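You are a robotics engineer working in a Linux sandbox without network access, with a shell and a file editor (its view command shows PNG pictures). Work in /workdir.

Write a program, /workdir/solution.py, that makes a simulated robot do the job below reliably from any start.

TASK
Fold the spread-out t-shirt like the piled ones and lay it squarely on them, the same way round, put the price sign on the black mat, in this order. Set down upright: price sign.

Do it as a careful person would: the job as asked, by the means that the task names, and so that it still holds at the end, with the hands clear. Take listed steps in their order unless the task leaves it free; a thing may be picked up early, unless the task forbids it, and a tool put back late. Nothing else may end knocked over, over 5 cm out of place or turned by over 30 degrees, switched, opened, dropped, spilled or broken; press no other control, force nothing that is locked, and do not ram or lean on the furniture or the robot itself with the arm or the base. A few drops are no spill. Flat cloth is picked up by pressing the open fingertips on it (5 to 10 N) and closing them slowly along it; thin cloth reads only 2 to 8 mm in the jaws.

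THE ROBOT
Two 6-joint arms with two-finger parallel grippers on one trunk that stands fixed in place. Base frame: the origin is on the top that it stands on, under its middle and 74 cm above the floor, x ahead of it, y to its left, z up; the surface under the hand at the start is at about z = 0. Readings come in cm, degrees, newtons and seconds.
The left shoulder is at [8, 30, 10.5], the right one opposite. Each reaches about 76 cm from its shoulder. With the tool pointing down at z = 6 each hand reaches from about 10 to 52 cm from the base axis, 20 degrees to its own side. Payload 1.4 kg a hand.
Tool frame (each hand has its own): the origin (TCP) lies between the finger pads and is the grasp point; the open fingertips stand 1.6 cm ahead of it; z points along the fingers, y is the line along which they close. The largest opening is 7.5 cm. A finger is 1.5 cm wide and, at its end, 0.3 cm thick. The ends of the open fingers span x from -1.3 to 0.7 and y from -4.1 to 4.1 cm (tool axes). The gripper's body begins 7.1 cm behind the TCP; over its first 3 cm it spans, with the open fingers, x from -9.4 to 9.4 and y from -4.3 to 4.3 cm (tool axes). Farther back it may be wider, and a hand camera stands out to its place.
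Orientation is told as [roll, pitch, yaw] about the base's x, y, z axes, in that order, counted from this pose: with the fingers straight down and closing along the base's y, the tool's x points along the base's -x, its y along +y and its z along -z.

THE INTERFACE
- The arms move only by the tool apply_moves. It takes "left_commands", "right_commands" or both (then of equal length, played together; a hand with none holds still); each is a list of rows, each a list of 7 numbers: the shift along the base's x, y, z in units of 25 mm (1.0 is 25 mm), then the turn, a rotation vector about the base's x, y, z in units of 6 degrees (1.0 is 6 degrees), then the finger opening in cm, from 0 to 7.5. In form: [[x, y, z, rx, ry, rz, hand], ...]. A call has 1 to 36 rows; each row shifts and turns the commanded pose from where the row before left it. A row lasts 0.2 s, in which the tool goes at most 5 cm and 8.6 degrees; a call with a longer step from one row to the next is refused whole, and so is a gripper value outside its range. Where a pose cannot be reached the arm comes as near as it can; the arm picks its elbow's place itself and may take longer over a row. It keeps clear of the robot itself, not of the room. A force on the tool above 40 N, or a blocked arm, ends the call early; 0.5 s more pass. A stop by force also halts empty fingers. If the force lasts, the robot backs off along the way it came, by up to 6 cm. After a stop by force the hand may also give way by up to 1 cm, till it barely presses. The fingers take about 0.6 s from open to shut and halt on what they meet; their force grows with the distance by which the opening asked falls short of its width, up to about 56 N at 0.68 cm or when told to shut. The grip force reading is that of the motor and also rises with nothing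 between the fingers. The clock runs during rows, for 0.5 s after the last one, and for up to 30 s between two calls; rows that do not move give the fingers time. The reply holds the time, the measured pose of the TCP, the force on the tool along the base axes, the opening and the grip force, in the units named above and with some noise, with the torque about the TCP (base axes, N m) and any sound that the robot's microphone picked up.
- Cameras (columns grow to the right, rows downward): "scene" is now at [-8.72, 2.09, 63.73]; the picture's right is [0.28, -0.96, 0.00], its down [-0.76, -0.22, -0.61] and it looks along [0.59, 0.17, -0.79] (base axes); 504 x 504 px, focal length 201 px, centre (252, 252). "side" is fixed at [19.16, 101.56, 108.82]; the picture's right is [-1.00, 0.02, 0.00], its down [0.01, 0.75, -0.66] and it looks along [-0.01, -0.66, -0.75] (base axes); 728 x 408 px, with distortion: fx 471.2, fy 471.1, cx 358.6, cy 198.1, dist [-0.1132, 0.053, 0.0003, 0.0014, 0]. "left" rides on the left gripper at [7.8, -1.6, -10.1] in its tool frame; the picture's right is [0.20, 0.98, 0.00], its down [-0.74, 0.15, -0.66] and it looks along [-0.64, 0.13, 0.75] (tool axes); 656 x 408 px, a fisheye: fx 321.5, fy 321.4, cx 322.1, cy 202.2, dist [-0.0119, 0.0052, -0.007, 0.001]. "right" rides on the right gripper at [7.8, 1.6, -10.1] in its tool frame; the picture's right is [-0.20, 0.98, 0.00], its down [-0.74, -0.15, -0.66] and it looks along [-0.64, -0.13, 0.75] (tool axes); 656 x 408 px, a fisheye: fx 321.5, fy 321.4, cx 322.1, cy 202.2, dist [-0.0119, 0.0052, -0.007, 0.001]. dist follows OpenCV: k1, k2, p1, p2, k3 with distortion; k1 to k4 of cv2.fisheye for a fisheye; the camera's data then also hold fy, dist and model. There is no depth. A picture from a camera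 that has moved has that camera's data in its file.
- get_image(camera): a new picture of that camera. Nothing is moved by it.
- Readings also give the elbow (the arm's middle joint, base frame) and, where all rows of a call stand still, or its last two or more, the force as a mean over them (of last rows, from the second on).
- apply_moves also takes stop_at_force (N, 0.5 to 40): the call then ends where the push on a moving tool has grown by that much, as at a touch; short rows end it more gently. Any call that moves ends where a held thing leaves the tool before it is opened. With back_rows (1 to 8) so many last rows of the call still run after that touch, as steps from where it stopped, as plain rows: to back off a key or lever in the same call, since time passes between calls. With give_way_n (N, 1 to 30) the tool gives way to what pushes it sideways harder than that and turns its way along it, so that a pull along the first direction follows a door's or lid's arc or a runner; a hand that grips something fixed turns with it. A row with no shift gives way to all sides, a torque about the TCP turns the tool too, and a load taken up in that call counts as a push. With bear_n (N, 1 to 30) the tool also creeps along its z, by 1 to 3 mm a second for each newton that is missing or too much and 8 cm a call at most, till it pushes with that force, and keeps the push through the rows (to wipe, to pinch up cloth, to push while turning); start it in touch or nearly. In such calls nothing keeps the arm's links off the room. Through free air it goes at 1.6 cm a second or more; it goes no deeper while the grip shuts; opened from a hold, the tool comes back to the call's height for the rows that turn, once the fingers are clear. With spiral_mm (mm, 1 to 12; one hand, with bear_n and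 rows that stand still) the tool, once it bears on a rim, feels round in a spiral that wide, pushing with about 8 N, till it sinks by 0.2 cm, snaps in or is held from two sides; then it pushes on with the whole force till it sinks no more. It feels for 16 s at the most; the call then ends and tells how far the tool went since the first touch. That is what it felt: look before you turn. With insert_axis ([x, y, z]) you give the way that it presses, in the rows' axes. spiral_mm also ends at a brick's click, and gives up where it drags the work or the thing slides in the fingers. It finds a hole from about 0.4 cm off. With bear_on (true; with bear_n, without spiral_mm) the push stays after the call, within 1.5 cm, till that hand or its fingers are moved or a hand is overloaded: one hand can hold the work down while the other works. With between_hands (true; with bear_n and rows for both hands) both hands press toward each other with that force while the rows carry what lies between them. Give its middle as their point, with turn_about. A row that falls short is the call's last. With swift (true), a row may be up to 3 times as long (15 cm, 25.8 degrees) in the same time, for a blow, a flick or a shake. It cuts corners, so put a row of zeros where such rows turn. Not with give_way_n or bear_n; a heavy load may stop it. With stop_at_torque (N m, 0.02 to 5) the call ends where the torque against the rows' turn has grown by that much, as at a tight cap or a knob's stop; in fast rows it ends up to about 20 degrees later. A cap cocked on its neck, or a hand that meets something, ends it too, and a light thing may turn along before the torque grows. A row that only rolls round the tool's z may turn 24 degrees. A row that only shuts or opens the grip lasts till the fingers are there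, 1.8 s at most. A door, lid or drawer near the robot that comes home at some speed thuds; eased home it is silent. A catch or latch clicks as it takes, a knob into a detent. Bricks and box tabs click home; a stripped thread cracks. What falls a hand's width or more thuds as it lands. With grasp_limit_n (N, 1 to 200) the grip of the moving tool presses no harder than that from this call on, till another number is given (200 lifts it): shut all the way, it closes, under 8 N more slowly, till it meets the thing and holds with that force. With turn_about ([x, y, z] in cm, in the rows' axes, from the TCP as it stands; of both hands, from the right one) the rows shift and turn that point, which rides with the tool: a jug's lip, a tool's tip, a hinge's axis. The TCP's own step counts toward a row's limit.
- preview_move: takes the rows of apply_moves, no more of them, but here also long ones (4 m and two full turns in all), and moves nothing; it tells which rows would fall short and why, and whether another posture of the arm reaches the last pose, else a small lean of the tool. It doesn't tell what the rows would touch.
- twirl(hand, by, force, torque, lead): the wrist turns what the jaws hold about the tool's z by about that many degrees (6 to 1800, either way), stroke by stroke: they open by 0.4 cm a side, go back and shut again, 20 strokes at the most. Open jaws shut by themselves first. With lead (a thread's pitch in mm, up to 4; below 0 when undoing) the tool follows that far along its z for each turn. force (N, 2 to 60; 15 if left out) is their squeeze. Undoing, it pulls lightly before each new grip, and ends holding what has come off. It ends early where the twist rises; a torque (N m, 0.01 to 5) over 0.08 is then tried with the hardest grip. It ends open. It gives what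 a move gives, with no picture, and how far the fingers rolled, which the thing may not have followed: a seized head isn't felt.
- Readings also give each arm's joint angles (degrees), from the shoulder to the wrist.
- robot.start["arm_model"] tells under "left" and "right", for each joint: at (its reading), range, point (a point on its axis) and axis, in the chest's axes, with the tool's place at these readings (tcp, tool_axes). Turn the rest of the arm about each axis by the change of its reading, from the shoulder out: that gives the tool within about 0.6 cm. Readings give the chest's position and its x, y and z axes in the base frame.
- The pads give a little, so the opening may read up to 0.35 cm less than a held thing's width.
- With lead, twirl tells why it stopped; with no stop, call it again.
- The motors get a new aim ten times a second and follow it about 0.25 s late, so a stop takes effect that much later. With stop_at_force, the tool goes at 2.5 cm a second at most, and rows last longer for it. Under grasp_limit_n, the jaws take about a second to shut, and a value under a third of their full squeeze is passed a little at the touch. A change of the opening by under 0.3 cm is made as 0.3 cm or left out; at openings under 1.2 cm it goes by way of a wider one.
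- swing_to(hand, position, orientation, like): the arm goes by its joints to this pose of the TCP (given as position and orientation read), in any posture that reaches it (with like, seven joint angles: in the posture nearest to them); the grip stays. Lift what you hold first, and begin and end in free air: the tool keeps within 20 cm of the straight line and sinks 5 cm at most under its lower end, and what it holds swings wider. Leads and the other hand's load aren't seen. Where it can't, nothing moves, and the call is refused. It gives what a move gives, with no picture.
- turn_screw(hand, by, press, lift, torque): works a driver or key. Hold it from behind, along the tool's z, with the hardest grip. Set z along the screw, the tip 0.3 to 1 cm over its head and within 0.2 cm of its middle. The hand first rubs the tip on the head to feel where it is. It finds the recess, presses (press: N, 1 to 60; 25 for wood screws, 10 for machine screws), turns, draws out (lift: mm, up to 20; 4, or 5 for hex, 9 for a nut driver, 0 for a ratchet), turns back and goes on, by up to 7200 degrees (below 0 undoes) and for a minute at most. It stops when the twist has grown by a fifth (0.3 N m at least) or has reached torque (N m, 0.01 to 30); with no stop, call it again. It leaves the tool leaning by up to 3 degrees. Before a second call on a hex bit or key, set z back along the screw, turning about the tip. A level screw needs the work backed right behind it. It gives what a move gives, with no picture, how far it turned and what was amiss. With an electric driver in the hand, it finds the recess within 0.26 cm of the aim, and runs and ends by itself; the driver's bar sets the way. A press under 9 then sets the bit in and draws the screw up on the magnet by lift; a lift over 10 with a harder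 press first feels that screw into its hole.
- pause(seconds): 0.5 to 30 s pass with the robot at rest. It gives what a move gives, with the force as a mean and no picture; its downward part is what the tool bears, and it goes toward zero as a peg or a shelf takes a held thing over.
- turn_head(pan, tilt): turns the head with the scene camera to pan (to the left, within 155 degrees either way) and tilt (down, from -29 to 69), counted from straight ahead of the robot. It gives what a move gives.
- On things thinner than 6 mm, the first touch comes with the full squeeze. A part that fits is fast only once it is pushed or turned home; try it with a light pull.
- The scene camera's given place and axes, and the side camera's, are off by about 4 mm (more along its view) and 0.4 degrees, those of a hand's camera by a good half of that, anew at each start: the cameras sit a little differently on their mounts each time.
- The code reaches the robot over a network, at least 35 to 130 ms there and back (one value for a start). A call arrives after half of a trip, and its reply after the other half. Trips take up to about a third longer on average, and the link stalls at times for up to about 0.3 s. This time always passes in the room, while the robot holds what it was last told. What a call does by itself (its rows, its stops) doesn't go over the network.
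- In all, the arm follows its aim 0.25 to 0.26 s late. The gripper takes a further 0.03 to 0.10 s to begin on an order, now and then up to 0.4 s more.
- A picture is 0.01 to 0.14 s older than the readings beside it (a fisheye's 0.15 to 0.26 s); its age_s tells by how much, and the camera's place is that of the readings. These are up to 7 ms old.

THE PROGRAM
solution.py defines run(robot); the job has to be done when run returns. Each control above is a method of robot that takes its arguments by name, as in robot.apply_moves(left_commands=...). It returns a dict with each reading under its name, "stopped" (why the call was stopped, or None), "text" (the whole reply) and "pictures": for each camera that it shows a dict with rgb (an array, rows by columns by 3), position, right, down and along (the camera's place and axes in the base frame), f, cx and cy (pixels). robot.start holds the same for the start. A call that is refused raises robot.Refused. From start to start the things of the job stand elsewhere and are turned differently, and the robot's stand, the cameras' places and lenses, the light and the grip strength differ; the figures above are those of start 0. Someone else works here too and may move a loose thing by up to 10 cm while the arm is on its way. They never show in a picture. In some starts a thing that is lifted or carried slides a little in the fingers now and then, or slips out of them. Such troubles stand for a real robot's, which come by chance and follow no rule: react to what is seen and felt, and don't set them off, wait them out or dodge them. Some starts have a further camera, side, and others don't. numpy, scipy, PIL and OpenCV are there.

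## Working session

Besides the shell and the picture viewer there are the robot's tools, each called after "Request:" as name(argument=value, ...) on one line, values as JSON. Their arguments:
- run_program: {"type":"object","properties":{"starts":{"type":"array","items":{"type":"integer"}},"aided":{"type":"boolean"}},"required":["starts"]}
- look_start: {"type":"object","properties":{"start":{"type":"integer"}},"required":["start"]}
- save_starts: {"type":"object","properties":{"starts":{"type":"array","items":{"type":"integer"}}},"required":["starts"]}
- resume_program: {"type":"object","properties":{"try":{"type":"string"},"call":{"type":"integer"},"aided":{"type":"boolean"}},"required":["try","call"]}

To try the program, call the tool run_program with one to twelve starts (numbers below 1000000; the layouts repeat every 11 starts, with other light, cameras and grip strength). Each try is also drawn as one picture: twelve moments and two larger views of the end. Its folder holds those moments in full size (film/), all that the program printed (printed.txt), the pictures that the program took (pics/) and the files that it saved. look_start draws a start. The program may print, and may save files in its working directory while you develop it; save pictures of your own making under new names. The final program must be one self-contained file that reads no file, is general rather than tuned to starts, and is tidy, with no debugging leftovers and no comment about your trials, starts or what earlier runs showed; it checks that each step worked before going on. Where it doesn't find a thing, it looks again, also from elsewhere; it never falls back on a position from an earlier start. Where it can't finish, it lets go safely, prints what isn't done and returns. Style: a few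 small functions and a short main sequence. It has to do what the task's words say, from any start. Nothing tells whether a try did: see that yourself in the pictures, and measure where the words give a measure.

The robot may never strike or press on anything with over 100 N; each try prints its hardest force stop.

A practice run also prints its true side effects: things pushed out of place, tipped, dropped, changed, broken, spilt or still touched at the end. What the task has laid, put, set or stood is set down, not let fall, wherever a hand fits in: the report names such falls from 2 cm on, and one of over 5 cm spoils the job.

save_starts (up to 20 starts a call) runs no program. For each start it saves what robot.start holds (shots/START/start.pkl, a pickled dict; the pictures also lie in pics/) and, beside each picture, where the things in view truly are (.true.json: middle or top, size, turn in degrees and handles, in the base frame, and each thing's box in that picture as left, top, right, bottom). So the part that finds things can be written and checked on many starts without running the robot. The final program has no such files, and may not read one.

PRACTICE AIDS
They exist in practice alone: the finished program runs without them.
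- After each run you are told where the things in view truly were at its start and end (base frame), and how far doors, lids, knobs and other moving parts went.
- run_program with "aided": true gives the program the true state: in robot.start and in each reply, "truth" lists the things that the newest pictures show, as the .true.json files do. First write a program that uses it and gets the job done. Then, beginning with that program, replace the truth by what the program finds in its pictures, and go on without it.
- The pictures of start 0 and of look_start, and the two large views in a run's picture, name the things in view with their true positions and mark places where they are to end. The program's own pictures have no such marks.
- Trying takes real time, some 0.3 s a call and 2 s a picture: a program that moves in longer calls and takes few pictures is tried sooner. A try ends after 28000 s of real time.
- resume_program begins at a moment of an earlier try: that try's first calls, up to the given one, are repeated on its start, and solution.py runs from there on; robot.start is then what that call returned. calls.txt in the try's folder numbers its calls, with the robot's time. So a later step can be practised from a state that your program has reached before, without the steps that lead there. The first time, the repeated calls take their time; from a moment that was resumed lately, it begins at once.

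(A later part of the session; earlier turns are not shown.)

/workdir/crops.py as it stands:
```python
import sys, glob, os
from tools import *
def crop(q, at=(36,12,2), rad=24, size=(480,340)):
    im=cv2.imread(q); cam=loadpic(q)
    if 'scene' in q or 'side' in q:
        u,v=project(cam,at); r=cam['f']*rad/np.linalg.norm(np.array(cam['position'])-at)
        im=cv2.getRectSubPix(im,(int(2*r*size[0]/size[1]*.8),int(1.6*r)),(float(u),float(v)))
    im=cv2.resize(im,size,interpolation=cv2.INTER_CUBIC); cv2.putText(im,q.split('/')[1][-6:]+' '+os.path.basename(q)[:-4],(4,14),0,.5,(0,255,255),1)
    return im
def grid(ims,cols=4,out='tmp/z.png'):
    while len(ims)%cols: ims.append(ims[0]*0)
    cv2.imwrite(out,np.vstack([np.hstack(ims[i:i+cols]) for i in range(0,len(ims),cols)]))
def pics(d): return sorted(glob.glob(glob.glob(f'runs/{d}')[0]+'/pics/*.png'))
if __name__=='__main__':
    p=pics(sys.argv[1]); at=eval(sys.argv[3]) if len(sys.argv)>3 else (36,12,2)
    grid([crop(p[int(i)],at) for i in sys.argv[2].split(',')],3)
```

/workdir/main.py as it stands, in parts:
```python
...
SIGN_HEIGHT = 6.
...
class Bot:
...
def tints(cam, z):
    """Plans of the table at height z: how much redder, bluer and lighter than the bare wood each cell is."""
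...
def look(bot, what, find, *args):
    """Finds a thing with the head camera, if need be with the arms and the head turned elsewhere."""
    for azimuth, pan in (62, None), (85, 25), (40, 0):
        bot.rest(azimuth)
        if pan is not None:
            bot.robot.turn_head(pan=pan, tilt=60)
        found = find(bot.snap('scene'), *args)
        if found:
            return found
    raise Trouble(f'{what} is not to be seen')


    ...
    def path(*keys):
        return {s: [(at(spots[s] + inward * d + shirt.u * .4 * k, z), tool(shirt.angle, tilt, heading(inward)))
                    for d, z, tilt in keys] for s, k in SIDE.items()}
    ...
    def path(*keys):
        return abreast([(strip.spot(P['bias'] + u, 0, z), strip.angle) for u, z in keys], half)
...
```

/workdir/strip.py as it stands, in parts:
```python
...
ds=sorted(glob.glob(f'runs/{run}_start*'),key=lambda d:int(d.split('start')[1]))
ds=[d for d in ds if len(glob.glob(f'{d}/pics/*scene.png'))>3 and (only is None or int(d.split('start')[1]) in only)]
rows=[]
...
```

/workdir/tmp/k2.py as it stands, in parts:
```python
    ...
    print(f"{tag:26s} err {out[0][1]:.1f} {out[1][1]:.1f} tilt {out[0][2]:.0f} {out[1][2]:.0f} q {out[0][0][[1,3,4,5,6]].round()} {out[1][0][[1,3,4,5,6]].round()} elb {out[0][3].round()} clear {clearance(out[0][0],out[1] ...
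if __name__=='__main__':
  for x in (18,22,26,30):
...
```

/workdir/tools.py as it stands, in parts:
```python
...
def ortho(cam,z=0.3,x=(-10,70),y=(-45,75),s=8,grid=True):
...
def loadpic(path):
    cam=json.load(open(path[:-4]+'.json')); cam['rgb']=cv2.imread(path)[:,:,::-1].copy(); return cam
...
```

Request:
run_program(starts=[0,1,2,3,4,5,6,7,8,9,10,11], aided=true)

```text
start 0: the program ran to its end; ended at 21 s after 27 calls; force stops 0; side effects: none; picture: runs/023_start0/film.png
truly, at the start (base frame, cm): red t-shirt middle [34.5, 12.1, 0.2], its own corners (two of the hem, then the upper outer ends) [[59.9, -0.9, 0.2], [54.9, 32.0, 0.2], [19.4, 35.4, 0.3], [26.9, -14.5, 0.3]], the middle of its top edge [14.4, 9.1, 0.2], 100% lying open; price sign middle [16.4, -16.8, 3.0], turned 103.0 degrees; black mat top [21.0, 47.0, 0.2], turned 90.0 degrees; folded red t-shirt middle [44.2, 52.2, 3.1], turned 91.0 degrees; folded red t-shirt middle [43.1, 52.9, 1.0], turned 89.0 degrees
truly, at the end (base frame, cm): red t-shirt middle [34.5, 12.1, 0.2], its own corners (two of the hem, then the upper outer ends) [[59.9, -0.9, 0.2], [54.9, 32.0, 0.2], [19.4, 35.4, 0.3], [26.9, -14.5, 0.3]], the middle of its top edge [14.4, 9.1, 0.2], 100% lying open; price sign middle [16.4, -16.8, 3.0], turned 103.0 degrees; black mat top [21.0, 47.0, 0.2], turned 90.0 degrees; folded red t-shirt middle [44.2, 52.2, 3.1], turned 91.0 degrees; folded red t-shirt middle [43.1, 52.9, 1.0], turned 89.0 degrees

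start 1: the program ran to its end; ended at 300 s after 123 calls; force stops 0; side effects: none; picture: runs/023_start1/film.png
truly, at the start (base frame, cm): red t-shirt middle [29.6, 3.5, 0.2], its own corners (two of the hem, then the upper outer ends) [[55.4, -8.7, 0.2], [49.3, 24.1, 0.2], [13.7, 26.2, 0.2], [22.9, -23.4, 0.3]], the middle of its top edge [9.7, -0.2, 0.2], 100% lying open; price sign middle [5.8, -14.6, 3.0], turned 131.0 degrees; black mat top [21.0, 47.0, 0.2], turned 90.0 degrees; folded red t-shirt middle [44.2, 52.2, 3.1], turned 91.0 degrees; folded red t-shirt middle [43.1, 52.9, 1.0], turned 89.0 degrees
truly, at the end (base frame, cm): red t-shirt middle [47.9, 54.4, 5.4], its own corners (two of the hem, then the upper outer ends) [[34.8, 53.4, 4.7], [41.4, 61.3, 4.6], [43.0, 52.7, 6.5], [44.3, 60.6, 4.8]], the middle of its top edge [38.3, 57.0, 4.6], 27% lying open; price sign middle [5.8, -14.6, 3.0], turned 131.0 degrees; black mat top [21.0, 47.0, 0.2], turned 90.0 degrees; folded red t-shirt middle [45.7, 52.9, 3.1], turned 84.0 degrees; folded red t-shirt middle [44.8, 51.8, 1.0], turned 86.0 degrees

start 2: the program ran to its end; ended at 66 s after 34 calls; force stops 0; side effects: none; picture: runs/023_start2/film.png
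truly, at the start (base frame, cm): red t-shirt middle [31.8, 7.8, 0.2], its own corners (two of the hem, then the upper outer ends) [[55.8, -7.6, 0.2], [54.0, 25.6, 0.2], [19.0, 32.4, 0.3], [21.6, -18.0, 0.3]], the middle of its top edge [11.5, 6.7, 0.2], 100% lying open; price sign middle [10.7, -14.0, 3.0], turned -60.0 degrees; black mat top [21.0, 47.0, 0.2], turned 90.0 degrees; folded red t-shirt middle [44.2, 52.2, 3.1], turned 91.0 degrees; folded red t-shirt middle [43.1, 52.9, 1.0], turned 89.0 degrees
truly, at the end (base frame, cm): red t-shirt middle [31.8, 7.8, 0.2], its own corners (two of the hem, then the upper outer ends) [[55.8, -7.6, 0.2], [54.0, 25.6, 0.2], [19.0, 32.4, 0.3], [21.6, -18.0, 0.3]], the middle of its top edge [11.5, 6.7, 0.2], 100% lying open; price sign middle [10.7, -14.0, 3.0], turned -60.0 degrees; black mat top [21.0, 47.0, 0.2], turned 90.0 degrees; folded red t-shirt middle [44.2, 52.2, 3.1], turned 91.0 degrees; folded red t-shirt middle [43.1, 52.9, 1.0], turned 89.0 degrees

start 3: the program ran to its end; ended at 180 s after 77 calls; force stops 1, the hardest at 40 N; side effects: tee pile was pushed out of place; tee pile was pushed out of place; picture: runs/023_start3/film.png
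truly, at the start (base frame, cm): red t-shirt middle [35.4, 11.7, 0.2], its own corners (two of the hem, then the upper outer ends) [[59.7, -3.3, 0.2], [57.3, 29.9, 0.2], [22.2, 36.0, 0.3], [25.8, -14.3, 0.3]], the middle of its top edge [15.2, 10.2, 0.2], 100% lying open; price sign middle [2.1, -13.1, 3.0], turned -128.0 degrees; black mat top [21.0, 47.0, 0.2], turned 90.0 degrees; folded red t-shirt middle [44.2, 52.2, 3.1], turned 91.0 degrees; folded red t-shirt middle [43.1, 52.9, 1.0], turned 89.0 degrees
truly, at the end (base frame, cm): red t-shirt middle [28.4, 9.6, 1.4], its own corners (two of the hem, then the upper outer ends) [[35.4, 7.6, 0.2], [33.4, 15.3, 0.1], [24.3, 5.2, 0.5], [24.5, 15.3, 0.1]], the middle of its top edge [15.5, 7.7, 0.2], 27% lying open; price sign middle [2.1, -13.1, 3.0], turned -128.0 degrees; black mat top [21.0, 47.0, 0.2], turned 90.0 degrees; folded red t-shirt middle [45.0, 42.8, 1.0], turned 96.0 degrees

start 4: the program ran to its end; ended at 16 s after 24 calls; force stops 0; side effects: none; picture: runs/023_start4/film.png
truly, at the start (base frame, cm): red t-shirt middle [33.3, 11.3, 0.2], its own corners (two of the hem, then the upper outer ends) [[58.1, -2.8, 0.2], [54.6, 30.3, 0.2], [19.2, 35.2, 0.3], [24.5, -15.0, 0.3]], the middle of its top edge [13.1, 9.2, 0.2], 100% lying open; price sign middle [7.7, -9.5, 3.0], turned -133.0 degrees; black mat top [21.0, 47.0, 0.2], turned 90.0 degrees; folded red t-shirt middle [44.2, 52.2, 3.1], turned 91.0 degrees; folded red t-shirt middle [43.1, 52.9, 1.0], turned 89.0 degrees
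truly, at the end (base frame, cm): red t-shirt middle [33.3, 11.3, 0.2], its own corners (two of the hem, then the upper outer ends) [[58.1, -2.8, 0.2], [54.6, 30.3, 0.2], [19.2, 35.2, 0.3], [24.5, -15.0, 0.3]], the middle of its top edge [13.1, 9.2, 0.2], 100% lying open; price sign middle [7.7, -9.5, 3.0], turned -133.0 degrees; black mat top [21.0, 47.0, 0.2], turned 90.0 degrees; folded red t-shirt middle [44.2, 52.2, 3.1], turned 91.0 degrees; folded red t-shirt middle [43.1, 52.9, 1.0], turned 89.0 degrees

start 5: the program ran to its end; ended at 143 s after 54 calls; force stops 0; side effects: none; picture: runs/023_start5/film.png
truly, at the start (base frame, cm): red t-shirt middle [31.8, 12.5, 0.2], its own corners (two of the hem, then the upper outer ends) [[55.5, -3.4, 0.2], [54.4, 29.8, 0.2], [19.5, 37.3, 0.3], [21.1, -13.1, 0.3]], the middle of its top edge [11.5, 11.8, 0.2], 100% lying open; price sign middle [1.6, -12.9, 3.0], turned -110.0 degrees; black mat top [21.0, 47.0, 0.2], turned 90.0 degrees; folded red t-shirt middle [44.2, 52.2, 3.1], turned 91.0 degrees; folded red t-shirt middle [43.1, 52.9, 1.0], turned 89.0 degrees
truly, at the end (base frame, cm): red t-shirt middle [29.5, 10.4, 0.9], its own corners (two of the hem, then the upper outer ends) [[50.8, 11.7, 0.2], [49.5, 16.7, 0.2], [19.0, 5.7, 0.5], [21.0, 13.0, 0.1]], the middle of its top edge [11.6, 13.6, 0.2], 44% lying open; price sign middle [1.6, -12.9, 3.0], turned -110.0 degrees; black mat top [21.0, 47.0, 0.2], turned 90.0 degrees; folded red t-shirt middle [44.2, 52.2, 3.1], turned 91.0 degrees; folded red t-shirt middle [43.1, 52.9, 1.0], turned 89.0 degrees

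start 6: the program ran to its end; ended at 244 s after 110 calls; force stops 0; side effects: tee pile was pushed out of place; picture: runs/023_start6/film.png
truly, at the start (base frame, cm): red t-shirt middle [34.2, 5.0, 0.2], its own corners (two of the hem, then the upper outer ends) [[57.8, -11.1, 0.2], [56.9, 22.2, 0.2], [22.1, 29.9, 0.3], [23.4, -20.5, 0.3]], the middle of its top edge [13.9, 4.5, 0.2], 100% lying open; price sign middle [1.7, -17.4, 3.0], turned -119.0 degrees; black mat top [21.0, 47.0, 0.2], turned 90.0 degrees; folded red t-shirt middle [44.2, 52.2, 3.1], turned 91.0 degrees; folded red t-shirt middle [43.1, 52.9, 1.0], turned 89.0 degrees
truly, at the end (base frame, cm): red t-shirt middle [46.9, 56.2, 5.0], its own corners (two of the hem, then the upper outer ends) [[38.3, 52.9, 5.5], [38.6, 60.6, 3.6], [43.7, 52.9, 6.1], [43.1, 56.9, 4.1]], the middle of its top edge [35.0, 57.3, 3.7], 27% lying open; price sign middle [1.7, -17.4, 3.0], turned -119.0 degrees; black mat top [21.0, 47.0, 0.2], turned 90.0 degrees; folded red t-shirt middle [45.3, 54.2, 3.2], turned 87.0 degrees; folded red t-shirt middle [45.3, 45.6, 1.0], turned 92.0 degrees

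start 7: the program ran to its end; ended at 294 s after 103 calls; force stops 0; side effects: tee pile was pushed out of place; tee pile was pushed out of place; picture: runs/023_start7/film.png
truly, at the start (base frame, cm): red t-shirt middle [30.3, 8.9, 0.2], its own corners (two of the hem, then the upper outer ends) [[53.7, -7.5, 0.2], [53.3, 25.8, 0.2], [18.9, 33.9, 0.2], [19.1, -16.4, 0.3]], the middle of its top edge [10.1, 8.7, 0.2], 100% lying open; price sign middle [2.7, -16.4, 3.0], turned 53.0 degrees; black mat top [21.0, 47.0, 0.2], turned 90.0 degrees; folded red t-shirt middle [44.2, 52.2, 3.1], turned 91.0 degrees; folded red t-shirt middle [43.1, 52.9, 1.0], turned 89.0 degrees
truly, at the end (base frame, cm): red t-shirt middle [53.6, 54.0, 5.4], its own corners (two of the hem, then the upper outer ends) [[55.7, 63.7, 4.9], [63.8, 57.1, 4.8], [55.3, 61.6, 5.1], [54.0, 56.9, 5.0]], the middle of its top edge [56.9, 65.0, 4.2], 29% lying open; price sign middle [2.7, -16.4, 3.0], turned 53.0 degrees; black mat top [21.0, 47.0, 0.2], turned 90.0 degrees; folded red t-shirt middle [45.7, 55.8, 1.0], turned 1.0 degrees; folded red t-shirt middle [53.0, 54.1, 3.1], turned -29.0 degrees

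start 8: the program ran to its end; ended at 180 s after 82 calls; force stops 0; side effects: none; picture: runs/023_start8/film.png
truly, at the start (base frame, cm): red t-shirt middle [31.0, 8.1, 0.2], its own corners (two of the hem, then the upper outer ends) [[56.4, -4.9, 0.2], [51.4, 28.0, 0.2], [15.9, 31.4, 0.3], [23.4, -18.5, 0.3]], the middle of its top edge [10.9, 5.1, 0.2], 100% lying open; price sign middle [10.0, -11.1, 3.0], turned 103.0 degrees; black mat top [21.0, 47.0, 0.2], turned 90.0 degrees; folded red t-shirt middle [44.2, 52.2, 3.1], turned 91.0 degrees; folded red t-shirt middle [43.1, 52.9, 1.0], turned 89.0 degrees
truly, at the end (base frame, cm): red t-shirt middle [30.2, 10.3, 1.0], its own corners (two of the hem, then the upper outer ends) [[52.0, 12.2, 0.2], [50.1, 17.6, 0.2], [17.9, 6.7, 0.7], [21.7, 12.3, 0.1]], the middle of its top edge [11.8, 12.1, 0.2], 45% lying open; price sign middle [26.3, -33.0, 3.0], turned 2.0 degrees; black mat top [21.0, 47.0, 0.2], turned 90.0 degrees; folded red t-shirt middle [44.2, 52.2, 3.1], turned 91.0 degrees; folded red t-shirt middle [43.1, 52.9, 1.0], turned 89.0 degrees

start 9: the program ran to its end; ended at 285 s after 97 calls; force stops 3, the hardest at 40 N; side effects: tee pile was pushed out of place; picture: runs/023_start9/film.png
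truly, at the start (base frame, cm): red t-shirt middle [35.3, 10.4, 0.2], its own corners (two of the hem, then the upper outer ends) [[58.7, -5.9, 0.2], [58.1, 27.4, 0.2], [23.4, 35.4, 0.3], [24.3, -15.0, 0.3]], the middle of its top edge [15.0, 10.0, 0.2], 100% lying open; price sign middle [4.0, -15.4, 3.0], turned -16.0 degrees; black mat top [21.0, 47.0, 0.2], turned 90.0 degrees; folded red t-shirt middle [44.2, 52.2, 3.1], turned 91.0 degrees; folded red t-shirt middle [43.1, 52.9, 1.0], turned 89.0 degrees
truly, at the end (base frame, cm): red t-shirt middle [50.2, 33.1, 5.1], its own corners (two of the hem, then the upper outer ends) [[42.2, 25.3, 5.4], [39.4, 38.7, 4.9], [46.4, 27.7, 5.4], [45.8, 35.9, 4.6]], the middle of its top edge [39.2, 30.1, 4.3], 30% lying open; price sign middle [4.0, -15.4, 3.0], turned -16.0 degrees; black mat top [21.0, 47.0, 0.2], turned 90.0 degrees; folded red t-shirt middle [50.0, 35.1, 3.1], turned 96.0 degrees; folded red t-shirt middle [48.9, 32.6, 1.0], turned 96.0 degrees

start 10: the program ran to its end; ended at 264 s after 97 calls; force stops 1, the hardest at 40 N; side effects: tee pile was pushed out of place; tee pile was pushed out of place; picture: runs/023_start10/film.png
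truly, at the start (base frame, cm): red t-shirt middle [34.0, 10.3, 0.2], its own corners (two of the hem, then the upper outer ends) [[58.8, -3.8, 0.2], [55.3, 29.3, 0.2], [19.9, 34.2, 0.3], [25.2, -16.0, 0.3]], the middle of its top edge [13.8, 8.2, 0.2], 100% lying open; price sign middle [0.3, -15.2, 3.0], turned 38.0 degrees; black mat top [21.0, 47.0, 0.2], turned 90.0 degrees; folded red t-shirt middle [44.2, 52.2, 3.1], turned 91.0 degrees; folded red t-shirt middle [43.1, 52.9, 1.0], turned 89.0 degrees
truly, at the end (base frame, cm): red t-shirt middle [46.3, 55.4, 5.2], its own corners (two of the hem, then the upper outer ends) [[39.5, 62.6, 4.8], [49.9, 62.7, 5.1], [42.0, 62.4, 5.0], [45.2, 58.4, 4.6]], the middle of its top edge [45.7, 67.9, 3.5], 31% lying open; price sign middle [0.3, -15.2, 3.0], turned 38.0 degrees; black mat top [21.0, 47.0, 0.2], turned 90.0 degrees; folded red t-shirt middle [44.5, 55.2, 3.1], turned 8.0 degrees; folded red t-shirt middle [43.7, 46.9, 1.0], turned 47.0 degrees

start 11: the program ran to its end; ended at 19 s after 28 calls; force stops 0; side effects: none; picture: runs/023_start11/film.png
truly, at the start (base frame, cm): red t-shirt middle [34.5, 12.1, 0.2], its own corners (two of the hem, then the upper outer ends) [[59.9, -0.9, 0.2], [54.9, 32.0, 0.2], [19.4, 35.4, 0.3], [26.9, -14.5, 0.3]], the middle of its top edge [14.4, 9.1, 0.2], 100% lying open; price sign middle [16.4, -16.8, 3.0], turned 103.0 degrees; black mat top [21.0, 47.0, 0.2], turned 90.0 degrees; folded red t-shirt middle [44.2, 52.2, 3.1], turned 91.0 degrees; folded red t-shirt middle [43.1, 52.9, 1.0], turned 89.0 degrees
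truly, at the end (base frame, cm): red t-shirt middle [34.5, 12.1, 0.2], its own corners (two of the hem, then the upper outer ends) [[59.9, -0.9, 0.2], [54.9, 32.0, 0.2], [19.4, 35.4, 0.3], [26.9, -14.5, 0.3]], the middle of its top edge [14.4, 9.1, 0.2], 100% lying open; price sign middle [16.4, -16.8, 3.0], turned 103.0 degrees; black mat top [21.0, 47.0, 0.2], turned 90.0 degrees; folded red t-shirt middle [44.2, 52.2, 3.1], turned 91.0 degrees; folded red t-shirt middle [43.1, 52.9, 1.0], turned 89.0 degrees
```

```bash
cd /workdir; for s in 0 1 2 3 4 5 6 7 8 9 10 11; do echo "== $s: $(grep Stopped runs/023_start$s/log.txt | cut -c1-90)"; grep -E "STOP" runs/023_start$s/log.txt | cut -c1-260 | head -4; done; grep -v "    T" runs/023_start0/log.txt | cut -c1-150 | head -24
```

```text
== 0: Stopped: the sign stands where no hand fits. Not done: fold the shirt, lay it on the pile,
== 1: Stopped: the sign did not get to its place. Not done: put the sign on the mat.
== 2: Stopped: the sign did not get to its place. Not done: fold the shirt, lay it on the pile, 
== 3: Stopped: the pile does not slide. Not done: lay it on the pile, put the sign on the mat.
#60 146s push<fetch_pile |l [42.2 51.5  2.4] t3 F[-5 -4 -2] g7.50 STOP stopped in row 11 (left hand): the force on the tool passed its limit at 40 N (the readings are from after the stop); the commanded pose is now the measured one time_s: 146.1 left_position:
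== 4: Stopped: the sign stands where no hand fits. Not done: fold the shirt, lay it on the pile,
== 5: Stopped: the shirt does not follow the hands. Not done: fold the shirt, lay it on the pile
== 6: Stopped: the sign stands where no hand fits. Not done: put the sign on the mat.
== 7: Stopped: the pile is not back in its place. Not done: lay it on the pile, put the sign on 
#73 206s pinch<pinch_across<stack |l [33.7 16.9  0.2] t32 F[0 1 2] g1.40 |r [34.8  3.1  1. ] t20 F[-1 -1  2] g1.35 STOP stopped in row 11 (right hand): the held thing left the tool; the commanded pose is now the measured one time_s: 206.2 left_position: [33.64
== 8: Stopped: the shirt does not follow the hands. Not done: fold the shirt, lay it on the pile
== 9: Stopped: the pile is not back in its place. Not done: lay it on the pile, put the sign on 
#80 242s push<return_pile |l [48.3 14.4  0.8] t23 F[ 2 -2  0] g7.50 STOP stopped in row 5 (left hand): the force on the tool passed its limit at 40 N (the readings are from after the stop); the commanded pose is now the measured one time_s: 242.3 left_position
#86 258s push<return_pile |l [49.  16.4  0.8] t23 F[ 2 -2  0] g7.50 STOP stopped in row 6 (left hand): the force on the tool passed its limit at 40 N (the readings are from after the stop); the commanded pose is now the measured one time_s: 258.3 left_position
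#92 275s push<return_pile |l [50.4 21.6  0.8] t21 F[ 2 -1  0] g7.50 STOP stopped in row 9 (left hand): the force on the tool passed its limit at 40 N (the readings are from after the stop); the commanded pose is now the measured one time_s: 275.1 left_position
== 10: Stopped: the pile is not back in its place. Not done: lay it on the pile, put the sign on 
#84 233s push<return_pile |l [53.  35.9  2.7] t25 F[ 1 -1  3] g7.49 STOP stopped in row 24 (left hand): the force on the tool passed its limit at 40 N (the readings are from after the stop); the commanded pose is now the measured one time_s: 233.4 left_positio
== 11: Stopped: the sign stands where no hand fits. Not done: fold the shirt, lay it on the pile,
{'thin': 0.12, 'h': 12.0, 'back': 13.0, 'run': 15.0, 'hw': 5.5, 'bias': 1.5, 'e1': 2, 'e2': 5, 'grab': 2.5, 'sz': 8.5, 'lean': 25, 'wide': 0.5, 'half'
#1 3s rest<look<look |l [19.6 55.8 14.7] t3 F[2 4 2] g7.51 |r [ 19.8 -55.8  14.7] t2 F[ 3 -6  4] g7.51
#2 pic scene
  sign <[ 16.5 -16.3] a=104.0 7.9x2.9>
  SEEN the upright sign <[ 16.5 -16.3] a=104.0 7.9x2.9>
#3 4s rest<look<look |l [19.6 55.8 14.7] t3 F[3 6 3] g7.51 |r [ 19.8 -55.8  14.7] t2 F[ 3 -6  2] g7.51
#4 pic scene
  sign <[ 16.5 -16.2] a=104.0 8.1x2.9>
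  SEEN the upright sign <[ 16.5 -16.2] a=104.0 8.1x2.9>
#5 preview_move every row is in reach
#6 10s carry_sign<move_sign |r [ 16.4 -16.2  11.1] t1 F[2 3 2] g7.51
#7 pic right
  sign <[54.4 -3.5] a=90.0 7.0x4.2>
#8 preview_move every row is in reach
#9 13s carry_sign<move_sign |r [53.4 -3.5 11.8] t25 F[1 2 2] g7.51
#10 pic right
  sign <[63.8 50.8] a=90.0 7.0x4.0>
#11 preview_move right hand would fall short: row 3, 4, 5 (row 3: the arm is stretched; short by 19.3 cm and 57.0 degrees; no clear postu
#12 preview_move right hand would fall short: row 3, 4, 5 (row 3: the arm is stretched; short by 19.3 cm and 57.0 degrees; no clear postu
#13 preview_move right hand would fall short: row 3, 4, 5 (row 3: the arm is stretched; short by 19.3 cm and 57.0 degrees; no clear postu
#14 preview_move right hand would fall short: row 3, 4, 5 (row 3: the arm is stretched; short by 19.7 cm and 58.0 degrees; no clear postu
#15 preview_move right hand would fall short: row 3, 4, 5 (row 3: the arm is stretched; short by 19.7 cm and 58.0 degrees; no clear postu
#16 preview_move right hand would fall short: row 3, 4, 5 (row 3: the arm is stretched; short by 19.7 cm and 58.0 degrees; no clear postu
#17 preview_move right hand would fall short: row 3, 4, 5 (row 3: the arm is stretched; short by 18.8 cm and 56.0 degrees; no clear postu
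```

```bash
cd /workdir && cat > tmp/hs.py <<'EOF'
import sys,glob,json,time; sys.path.insert(0,'/workdir')
from main import *
from tools import loadpic,start,ortho
from crops import grid
ims=[]
for s in (0,1,2,4,6,8):
    ps=sorted(glob.glob(f'runs/023_start{s}/pics/*right.png'))
    p=[q for q in ps if not q.split('/')[-1].startswith('000')][0]
    cam=loadpic(p)
    ims.append(cv2.resize(cv2.imread(p),(492,306)))
    red, blue, light = tints(cam, SIGN_HEIGHT)
    row=[]
    for q in ((red+blue+.2)/.9,(red-blue+.4)/.8,(light+1.5)/1.7):
        q=np.nan_to_num(q)[0:136,70:170][::-1,::-1]
        row.append(cv2.resize(cv2.applyColorMap(np.uint8(np.clip(q,0,1)*255),cv2.COLORMAP_TURBO),(164,306)))
    ims.append(np.hstack(row))
grid(ims,4)
EOF
python3 tmp/hs.py
```

```text
(no output)
```

View /workdir/tmp/z.png

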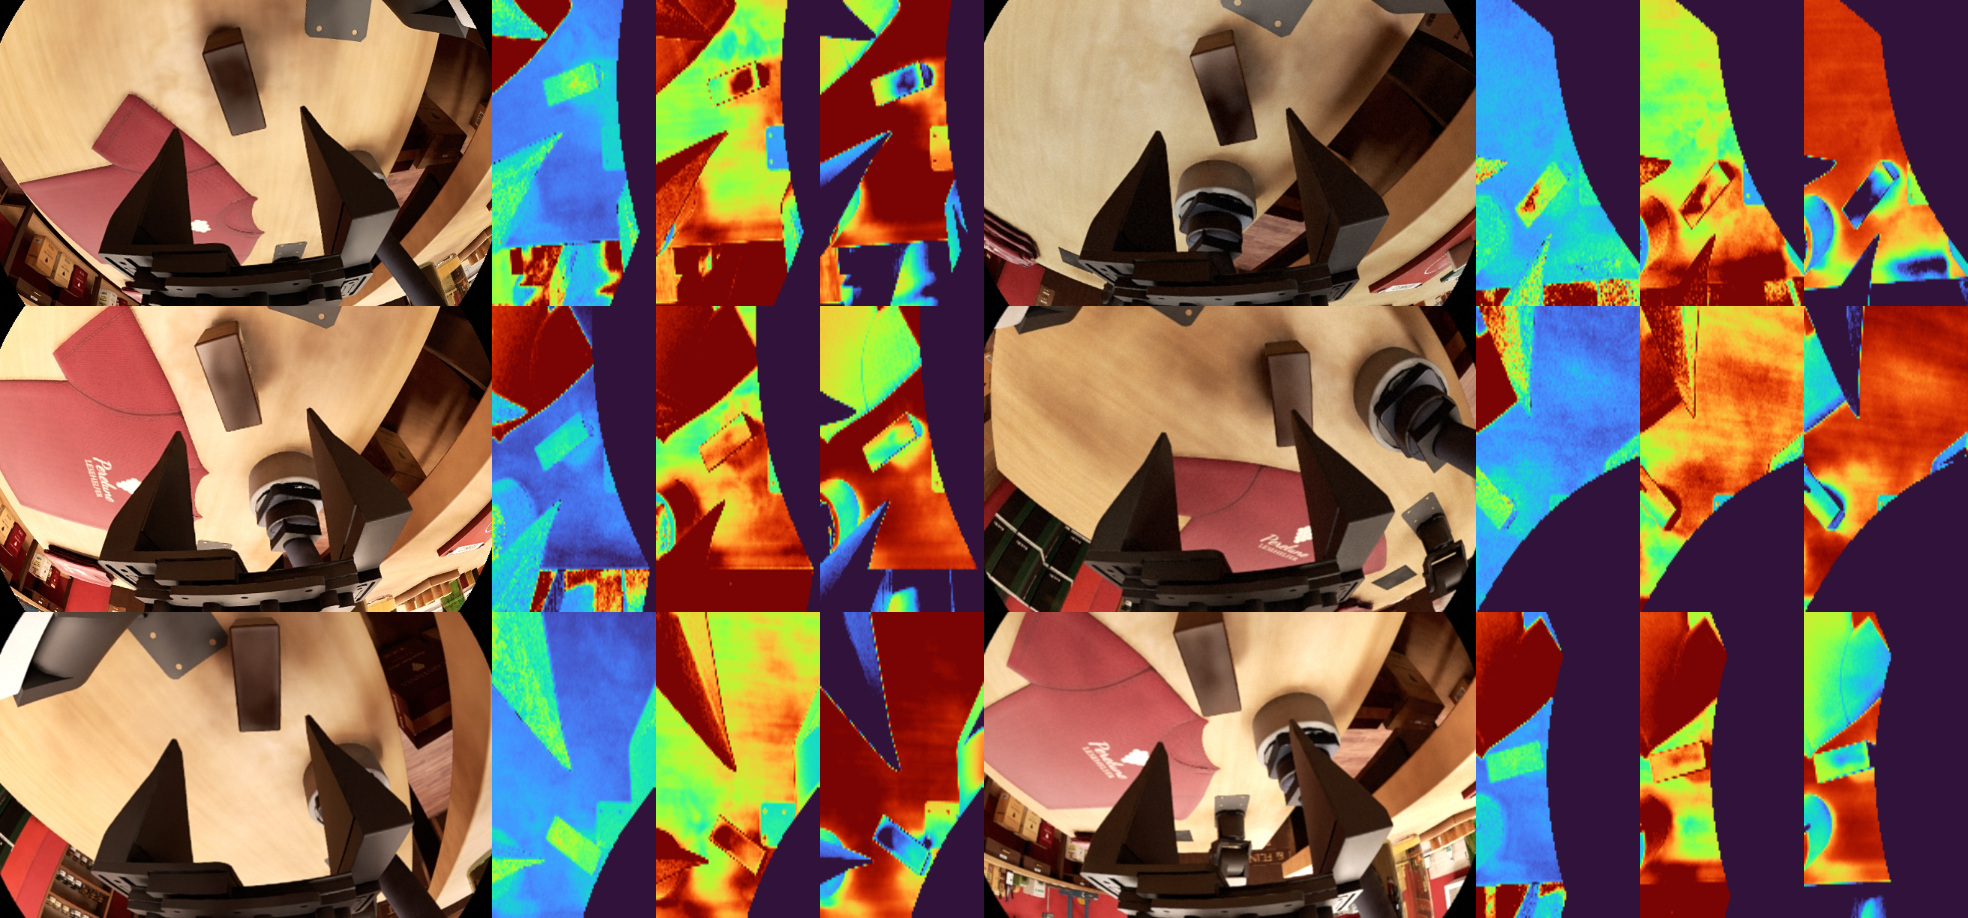

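```bash
cd /workdir && for s in 5 8; do echo == $s; grep -E "SEEN the shirt|slide" runs/023_start$s/log.txt | cut -c1-150 | awk '!(NR>1 && /slide/ && 0)' | tail -22; done; for s in 1 3 6 7 9 10; do echo == $s; grep -E "SEEN the (shirt|pile)" runs/023_start$s/log.txt | sed 's/  SEEN the //' | tr '\n' ';' | cut -c1-900; echo; done
```

```text
== 5
  SEEN the shirt <[31.   7.9] a=62.7 43.0x23.8>
  SEEN the shirt <[33.1  6.8] a=65.1 42.6x16.8>
#29 87s slide |l [40.7 20.3  1.2] t1 F[0 0 2] g6.03 |r [24.3 -6.3  1.6] t1 F[-1  0  2] g6.00
#30 88s slide |l [41.6 20.2  0.5] t1 F[0 0 3] g6.03 |r [24.9 -5.6  0.8] t1 F[-1  0  4] g6.00
#31 90s slide |l [45.4 11.9  0.4] t1 F[-9  5  4] g6.03 |r [16.8  0.1  1. ] t1 F[-2 -7  4] g5.97
#32 92s slide |l [45.6 11.9  7. ] t3 F[ 0  0 -2] g6.03 |r [17.2  0.6  8.3] t1 F[ 1  0 -2] g6.00
  SEEN the shirt <[31.1  5.4] a=31.2 42.2x16.7>
#35 101s slide<bring |l [15.2  3.9  0.9] t2 F[1 0 1] g6.00 |r [46.8  7.8  1.7] t23 F[-2 -1  0] g6.00
#36 102s slide<bring |l [15.8  3.   0.6] t1 F[0 1 7] g6.00 |r [47.1  8.1  1. ] t24 F[2 3 3] g6.00
#37 105s slide<bring |l [17.1 12.9  0.6] t8 F[ 0 -8  7] g5.97 |r [46.3  4.5  0.9] t15 F[-9 -5 -1] g6.00
#38 106s slide<bring |l [17.5 12.9  8.4] t8 F[ 0  2 -1] g6.03 |r [46.1  4.2  7.3] t20 F[-1 -1 -2] g6.00
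  SEEN the shirt <[30.2  8. ] a=17.9 41.3x16.1>
#41 116s slide<bring |l [14.1 10.   1.3] t2 F[0 0 2] g6.03 |r [46.3  6.5  1. ] t20 F[-2 -2  0] g6.00
#42 117s slide<bring |l [14.7  9.2  0.7] t1 F[1 1 3] g6.03 |r [46.7  6.8  0.9] t21 F[6 8 8] g6.00
#43 119s slide<bring |l [16.4 15.2  0.5] t3 F[ 0 -5  6] g6.00 |r [46.7  5.   0.9] t16 F[-8 -6  0] g5.97
#44 120s slide<bring |l [16.5 14.9  8.9] t4 F[ 1  1 -3] g6.03 |r [46.7  4.8  7. ] t22 F[ 0  2 -1] g6.00
  SEEN the shirt <[30.1 10. ] a=9.3 40.3x16.3>
#47 130s slide<bring |l [14.  14.2  1.8] t2 F[2 1 2] g6.03 |r [45.6  6.   1. ] t18 F[0 0 6] g6.00
#48 132s slide<bring |l [14.7 13.4  1.1] t1 F[2 1 4] g6.03 |r [45.6  6.   1. ] t18 F[1 2 5] g6.00
#49 134s slide<bring |l [15.6 15.5  0.7] t2 F[ 0 -5  6] g6.00 |r [46.3  5.6  1. ] t16 F[4 4 5] g5.97
#50 135s slide<bring |l [15.5 15.1  8.9] t3 F[ 2  2 -2] g6.03 |r [46.2  5.4  7.1] t23 F[7 6 5] g6.00
  SEEN the shirt <[30.2 10.3] a=6.9 40.1x15.8>
== 8
  SEEN the shirt <[28.9  8.1] a=60.9 42.3x22.6>
  SEEN the shirt <[30.5  7.1] a=66.0 42.6x15.2>
#57 124s slide |l [38.  21.   1.3] t1 F[0 0 2] g5.98 |r [22.1 -6.2  1.3] t1 F[-1  0  1] g5.98
#58 125s slide |l [38.9 20.8  0.5] t1 F[0 0 3] g5.98 |r [22.6 -5.6  0.7] t1 F[-1  0  5] g5.98
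#59 127s slide |l [45.6 12.   0.3] t1 F[-8  4  4] g5.98 |r [16.7  0.1  0.6] t1 F[ 1 -7  5] g5.95
#60 128s slide |l [45.6 12.2  7. ] t3 F[ 0  0 -2] g5.98 |r [17.   0.8  8.3] t1 F[ 1  0 -3] g5.98
  SEEN the shirt <[30.8  5.3] a=31.7 41.8x15.4>
#63 138s slide<bring |l [14.8  4.1  0.8] t2 F[0 0 2] g5.98 |r [46.3  7.9  1.6] t23 F[-1 -1  1] g5.98
#64 139s slide<bring |l [15.3  3.2  0.5] t1 F[0 0 7] g5.98 |r [46.6  8.3  1. ] t24 F[6 6 7] g5.95
#65 141s slide<bring |l [16.8 13.2  0.5] t9 F[-1 -9  7] g5.92 |r [47.1  5.7  1.1] t18 F[-5 -4 -1] g5.95
#66 142s slide<bring |l [17.  13.5  8.3] t9 F[ 0  1 -2] g5.98 |r [46.7  5.5  6.8] t23 F[-2 -1 -2] g5.98
  SEEN the shirt <[30.7  6.6] a=25.7 41.2x15.7>
#69 152s slide<bring |l [14.5  7.   1.2] t2 F[ 0 -1  2] g5.98 |r [46.3  7.7  0.9] t22 F[-7 -5  2] g5.98
#70 154s slide<bring |l [15.1  6.   0.5] t1 F[0 0 4] g5.98 |r [46.3  7.7  0.9] t22 F[ 4  5 10] g5.98
#71 156s slide<bring |l [16.5 15.5  0.4] t3 F[ 0 -4  6] g5.95 |r [46.7  5.5  1.1] t17 F[-8 -6  0] g5.95
#72 157s slide<bring |l [16.8 15.7  8.8] t4 F[ 0  1 -2] g5.98 |r [46.5  5.5  7.3] t23 F[8 5 4] g5.98
  SEEN the shirt <[30.5  9.3] a=11.5 40.4x15.5>
#75 167s slide<bring |l [14.7 13.3  1.9] t2 F[0 0 3] g5.98 |r [46.   6.3  1.1] t19 F[-8 -7  1] g5.98
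#76 169s slide<bring |l [15.4 12.5  1.1] t1 F[ 0 -1  3] g5.98 |r [45.9  6.3  1. ] t19 F[-2 -2  7] g5.98
#77 171s slide<bring |l [16.2 16.1  0.6] t2 F[ 0 -4  6] g5.95 |r [46.5  5.7  1. ] t17 F[-6 -3  1] g5.95
#78 172s slide<bring |l [16.6 16.3  9. ] t3 F[ 0  0 -2] g5.98 |r [46.6  5.9  6.9] t23 F[8 6 4] g5.98
  SEEN the shirt <[30.5 10.3] a=5.8 40.4x15.5>
== 1
shirt or the pile (<[29.6  4.2] a=10.3 43.3x32.3>, <[42.7 52.4] a=1.5 22.2x17.5>);shirt <[30.9  8.4] a=59.6 42.4x32.1>;shirt <[29.3  8.4] a=61.0 43.0x24.6>;shirt <[30.4  6.8] a=60.3 41.6x17.3>;shirt <[30.6  4.9] a=24.2 41.3x17.1>;shirt <[30.4  6.2] a=15.1 40.1x17.4>;shirt <[30.7  8.4] a=4.7 40.0x17.5>;shirt <[30.9  9.3] a=0.4 39.9x17.3>;shirt <[24.8  8.3] a=14.4 21.0x18.3>;pile <[42.7 52.4] a=1.5 22.2x17.5>;pile <[49.3 14.2] a=15.0 20.5x17.2>;pile <[47.9 14.8] a=10.2 23.1x17.6>;pile <[48.5 24.1] a=-5.3 22.9x18.8>;pile <[45.  52.3] a=-6.1 23.0x20.3>;

== 3
shirt or the pile (<[35.6 11.3] a=3.9 43.1x32.1>, <[42.7 51.2] a=1.9 21.8x17.2>);shirt <[30.9  8.7] a=62.2 43.0x32.0>;shirt <[30.1  8.7] a=62.5 42.8x24.0>;shirt <[32.  7.] a=62.7 42.4x16.5>;shirt <[31.4  5.1] a=27.7 42.2x16.6>;shirt <[31.   8.7] a=6.8 41.7x16.6>;shirt <[30.8  9.5] a=2.2 41.5x16.6>;shirt <[25.2  8.9] a=9.9 22.4x17.9>;pile <[42.7 51.2] a=2.3 21.8x17.2>;pile <[45.2 43.2] a=9.6 19.8x21.9>;pile <[47.9 23.4] a=12.8 19.0x16.7>;pile <[49.1 20.7] a=14.0 20.0x16.5>;

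== 6
shirt or the pile (<[35.8  5.3] a=1.4 44.5x32.9>, <[44.5 53.4] a=2.4 23.0x17.8>);shirt <[31.8  7.6] a=61.4 44.3x33.1>;shirt <[31.5  7.2] a=60.6 44.0x26.5>;shirt <[33.6  5.9] a=62.3 43.4x17.7>;shirt <[31.6  5.5] a=28.0 43.6x17.7>;shirt <[30.8  9.1] a=5.5 42.7x17.4>;shirt <[30.7  9.6] a=2.8 42.8x17.4>;shirt <[24.7  8.9] a=8.7 24.1x18.3>;pile <[44.5 53.4] a=2.4 23.0x17.8>;pile <[51.1 12.7] a=8.5 20.1x17.7>;pile <[50.3 13. ] a=5.1 25.0x18.1>;pile <[50.8 24.2] a=-5.0 24.7x19.1>;pile <[46.6 50.6] a=2.3 22.2x26.4>;

== 7
shirt or the pile (<[31.   9.3] a=1.4 43.7x32.6>, <[43.3 53. ] a=1.5 22.3x17.8>);shirt <[32.6  9.3] a=63.4 42.7x32.4>;shirt <[31.3  9.9] a=61.4 43.1x24.3>;shirt <[32.4  8.8] a=61.5 42.7x17.8>;shirt <[30.4  5.8] a=22.9 43.0x17.7>;shirt <[30.3  6. ] a=20.4 42.3x17.8>;shirt <[30.3  8.8] a=5.1 40.7x17.7>;shirt <[30.7  9.6] a=2.0 40.8x17.7>;shirt <[24.9  9.1] a=3.1 23.4x18.8>;pile <[43.3 53.1] a=1.7 22.4x17.8>;pile <[51.2 10.4] a=4.3 20.5x17.3>;pile <[50.8 10.3] a=1.4 24.4x18.6>;pile <[50.8 20.5] a=13.3 25.9x22.4>;pile <[51.9 42.2] a=20.5 25.1x19.7>;pile <[44.5 47.4] a=2.1 18.6x18.7>;pile <[47.  52.9] a=5.5 22.2x18.1>;

== 9
shirt or the pile (<[35.8 10.7] a=0.7 43.4x32.2>, <[43.3 52.5] a=2.2 22.0x17.5>);shirt <[31.6  9.1] a=62.4 42.7x32.3>;shirt <[30.2  9.5] a=62.8 43.3x25.0>;shirt <[32.   8.3] a=65.0 42.8x17.9>;shirt <[31.   5.6] a=27.9 42.4x17.9>;shirt <[29.8  7.2] a=12.2 41.0x18.4>;shirt <[30.1  9.1] a=3.3 40.8x18.3>;shirt <[23.9  8.6] a=5.4 22.2x18.8>;pile <[43.3 52.5] a=2.0 22.0x17.5>;pile <[49.3 10.6] a=7.0 20.1x17.3>;pile <[48.2  9.5] a=7.1 23.2x18.6>;pile <[48.7 24.7] a=-4.5 22.4x18.6>;pile <[48.9 25.7] a=-4.5 22.0x18.6>;pile <[49.1 27.9] a=-2.0 22.4x18.8>;pile <[48.9 33.5] a=8.2 22.5x19.2>;

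== 10
shirt or the pile (<[35.7 10.5] a=6.1 43.7x32.5>, <[44.3 52.3] a=2.4 22.4x17.4>);shirt <[32.4  8.4] a=62.4 42.6x32.4>;shirt <[31.2  8.2] a=62.2 43.3x26.1>;shirt <[32.7  6.9] a=61.7 43.1x18.2>;shirt <[31.   6.4] a=24.0 43.1x18.1>;shirt <[30.6  9.2] a=7.2 41.7x18.2>;shirt <[30.6  9.7] a=3.3 41.7x18.3>;shirt <[24.6  9.5] a=2.1 24.3x18.9>;pile <[44.3 52.3] a=2.4 22.5x17.5>;pile <[51.5 10.7] a=3.6 20.9x17.3>;pile <[51.5 10.7] a=1.4 24.8x19.0>;pile <[53.2 26.4] a=-16.1 23.7x22.2>;pile <[48.4 47.1] a=20.8 27.4x22.7>;pile <[45.4 49. ] a=40.1 27.5x23.3>;pile <[42.  50.2] a=-43.2 25.9x21.1>;
```

```bash
cd /workdir && cat > seq.py <<'EOF'
"""seq.py RUN starts first last z scale [x0 x1 y0 y1]: ortho of each scene picture in which cloth was looked for"""
import sys,glob,re
from tools import *
run=sys.argv[1]; starts=eval(sys.argv[2]); sel=eval(sys.argv[3]); z=float(sys.argv[4]); S=float(sys.argv[5]); box=eval(sys.argv[6]) if len(sys.argv)>6 else (2,62,-18,42)
def looks(d):
    ps=[p for p in sorted(glob.glob(f'{d}/pics/*scene.png')) if not p.split('/')[-1].startswith('000')]
    out=[];k=-1;who=''
    for l in open(d+'/log.txt'):
        if 'rest<' in l: who=l.split()[2].split('<')[-1] if False else who
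        if l.startswith('#') and 'pic scene' in l: k+=1
        elif l.startswith('#') and 'rest' not in l and 'pic' not in l and 'turn_head' not in l: who=l.split()[2].split('<')[-1]
        if 'SEEN the' in l and 'sign' not in l: out.append((ps[k],who))
    return out
if __name__=='__main__':
    rows=[]
    for s in starts:
        L=looks(f'runs/{run}_start{s}')
        L=[l for l in L if l[1] in sel] if isinstance(sel[0],str) else [L[i] for i in sel if -len(L)<=i<len(L)]
        row=[]
        for p,who in L:
            im=ortho(loadpic(p),z=z,x=box[:2],y=box[2:],s=S,grid=False); cv2.putText(im,f'{s} {who}',(3,14),0,.45,(0,255,255),1); row.append(im)
        rows.append(row)
    if len(sys.argv)>7:
        n=int(sys.argv[7]); al=sum(rows,[]); rows=[al[i:i+n] for i in range(0,len(al),n)]
    n=max(map(len,rows)); blank=next(r for r in rows if r)[0]*0
    cv2.imwrite('tmp/z.png',np.vstack([np.hstack(r+[blank]*(n-len(r))) for r in rows if r]))
EOF
ls runs/023_start5/pics | head -20; python3 seq.py 023 "[1,3,5,6,7,8,9,10]" "list(range(3,12))" 1 3.3
```

```text
000_left.json
000_left.png
000_right.json
000_right.png
000_scene.json
000_scene.png
000_side.json
000_side.png
002_scene.json
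002_scene.png
004_scene.json
004_scene.png
012_scene.json
012_scene.png
025_scene.json
025_scene.png
038_scene.json
038_scene.png
046_scene.json
046_scene.png
```

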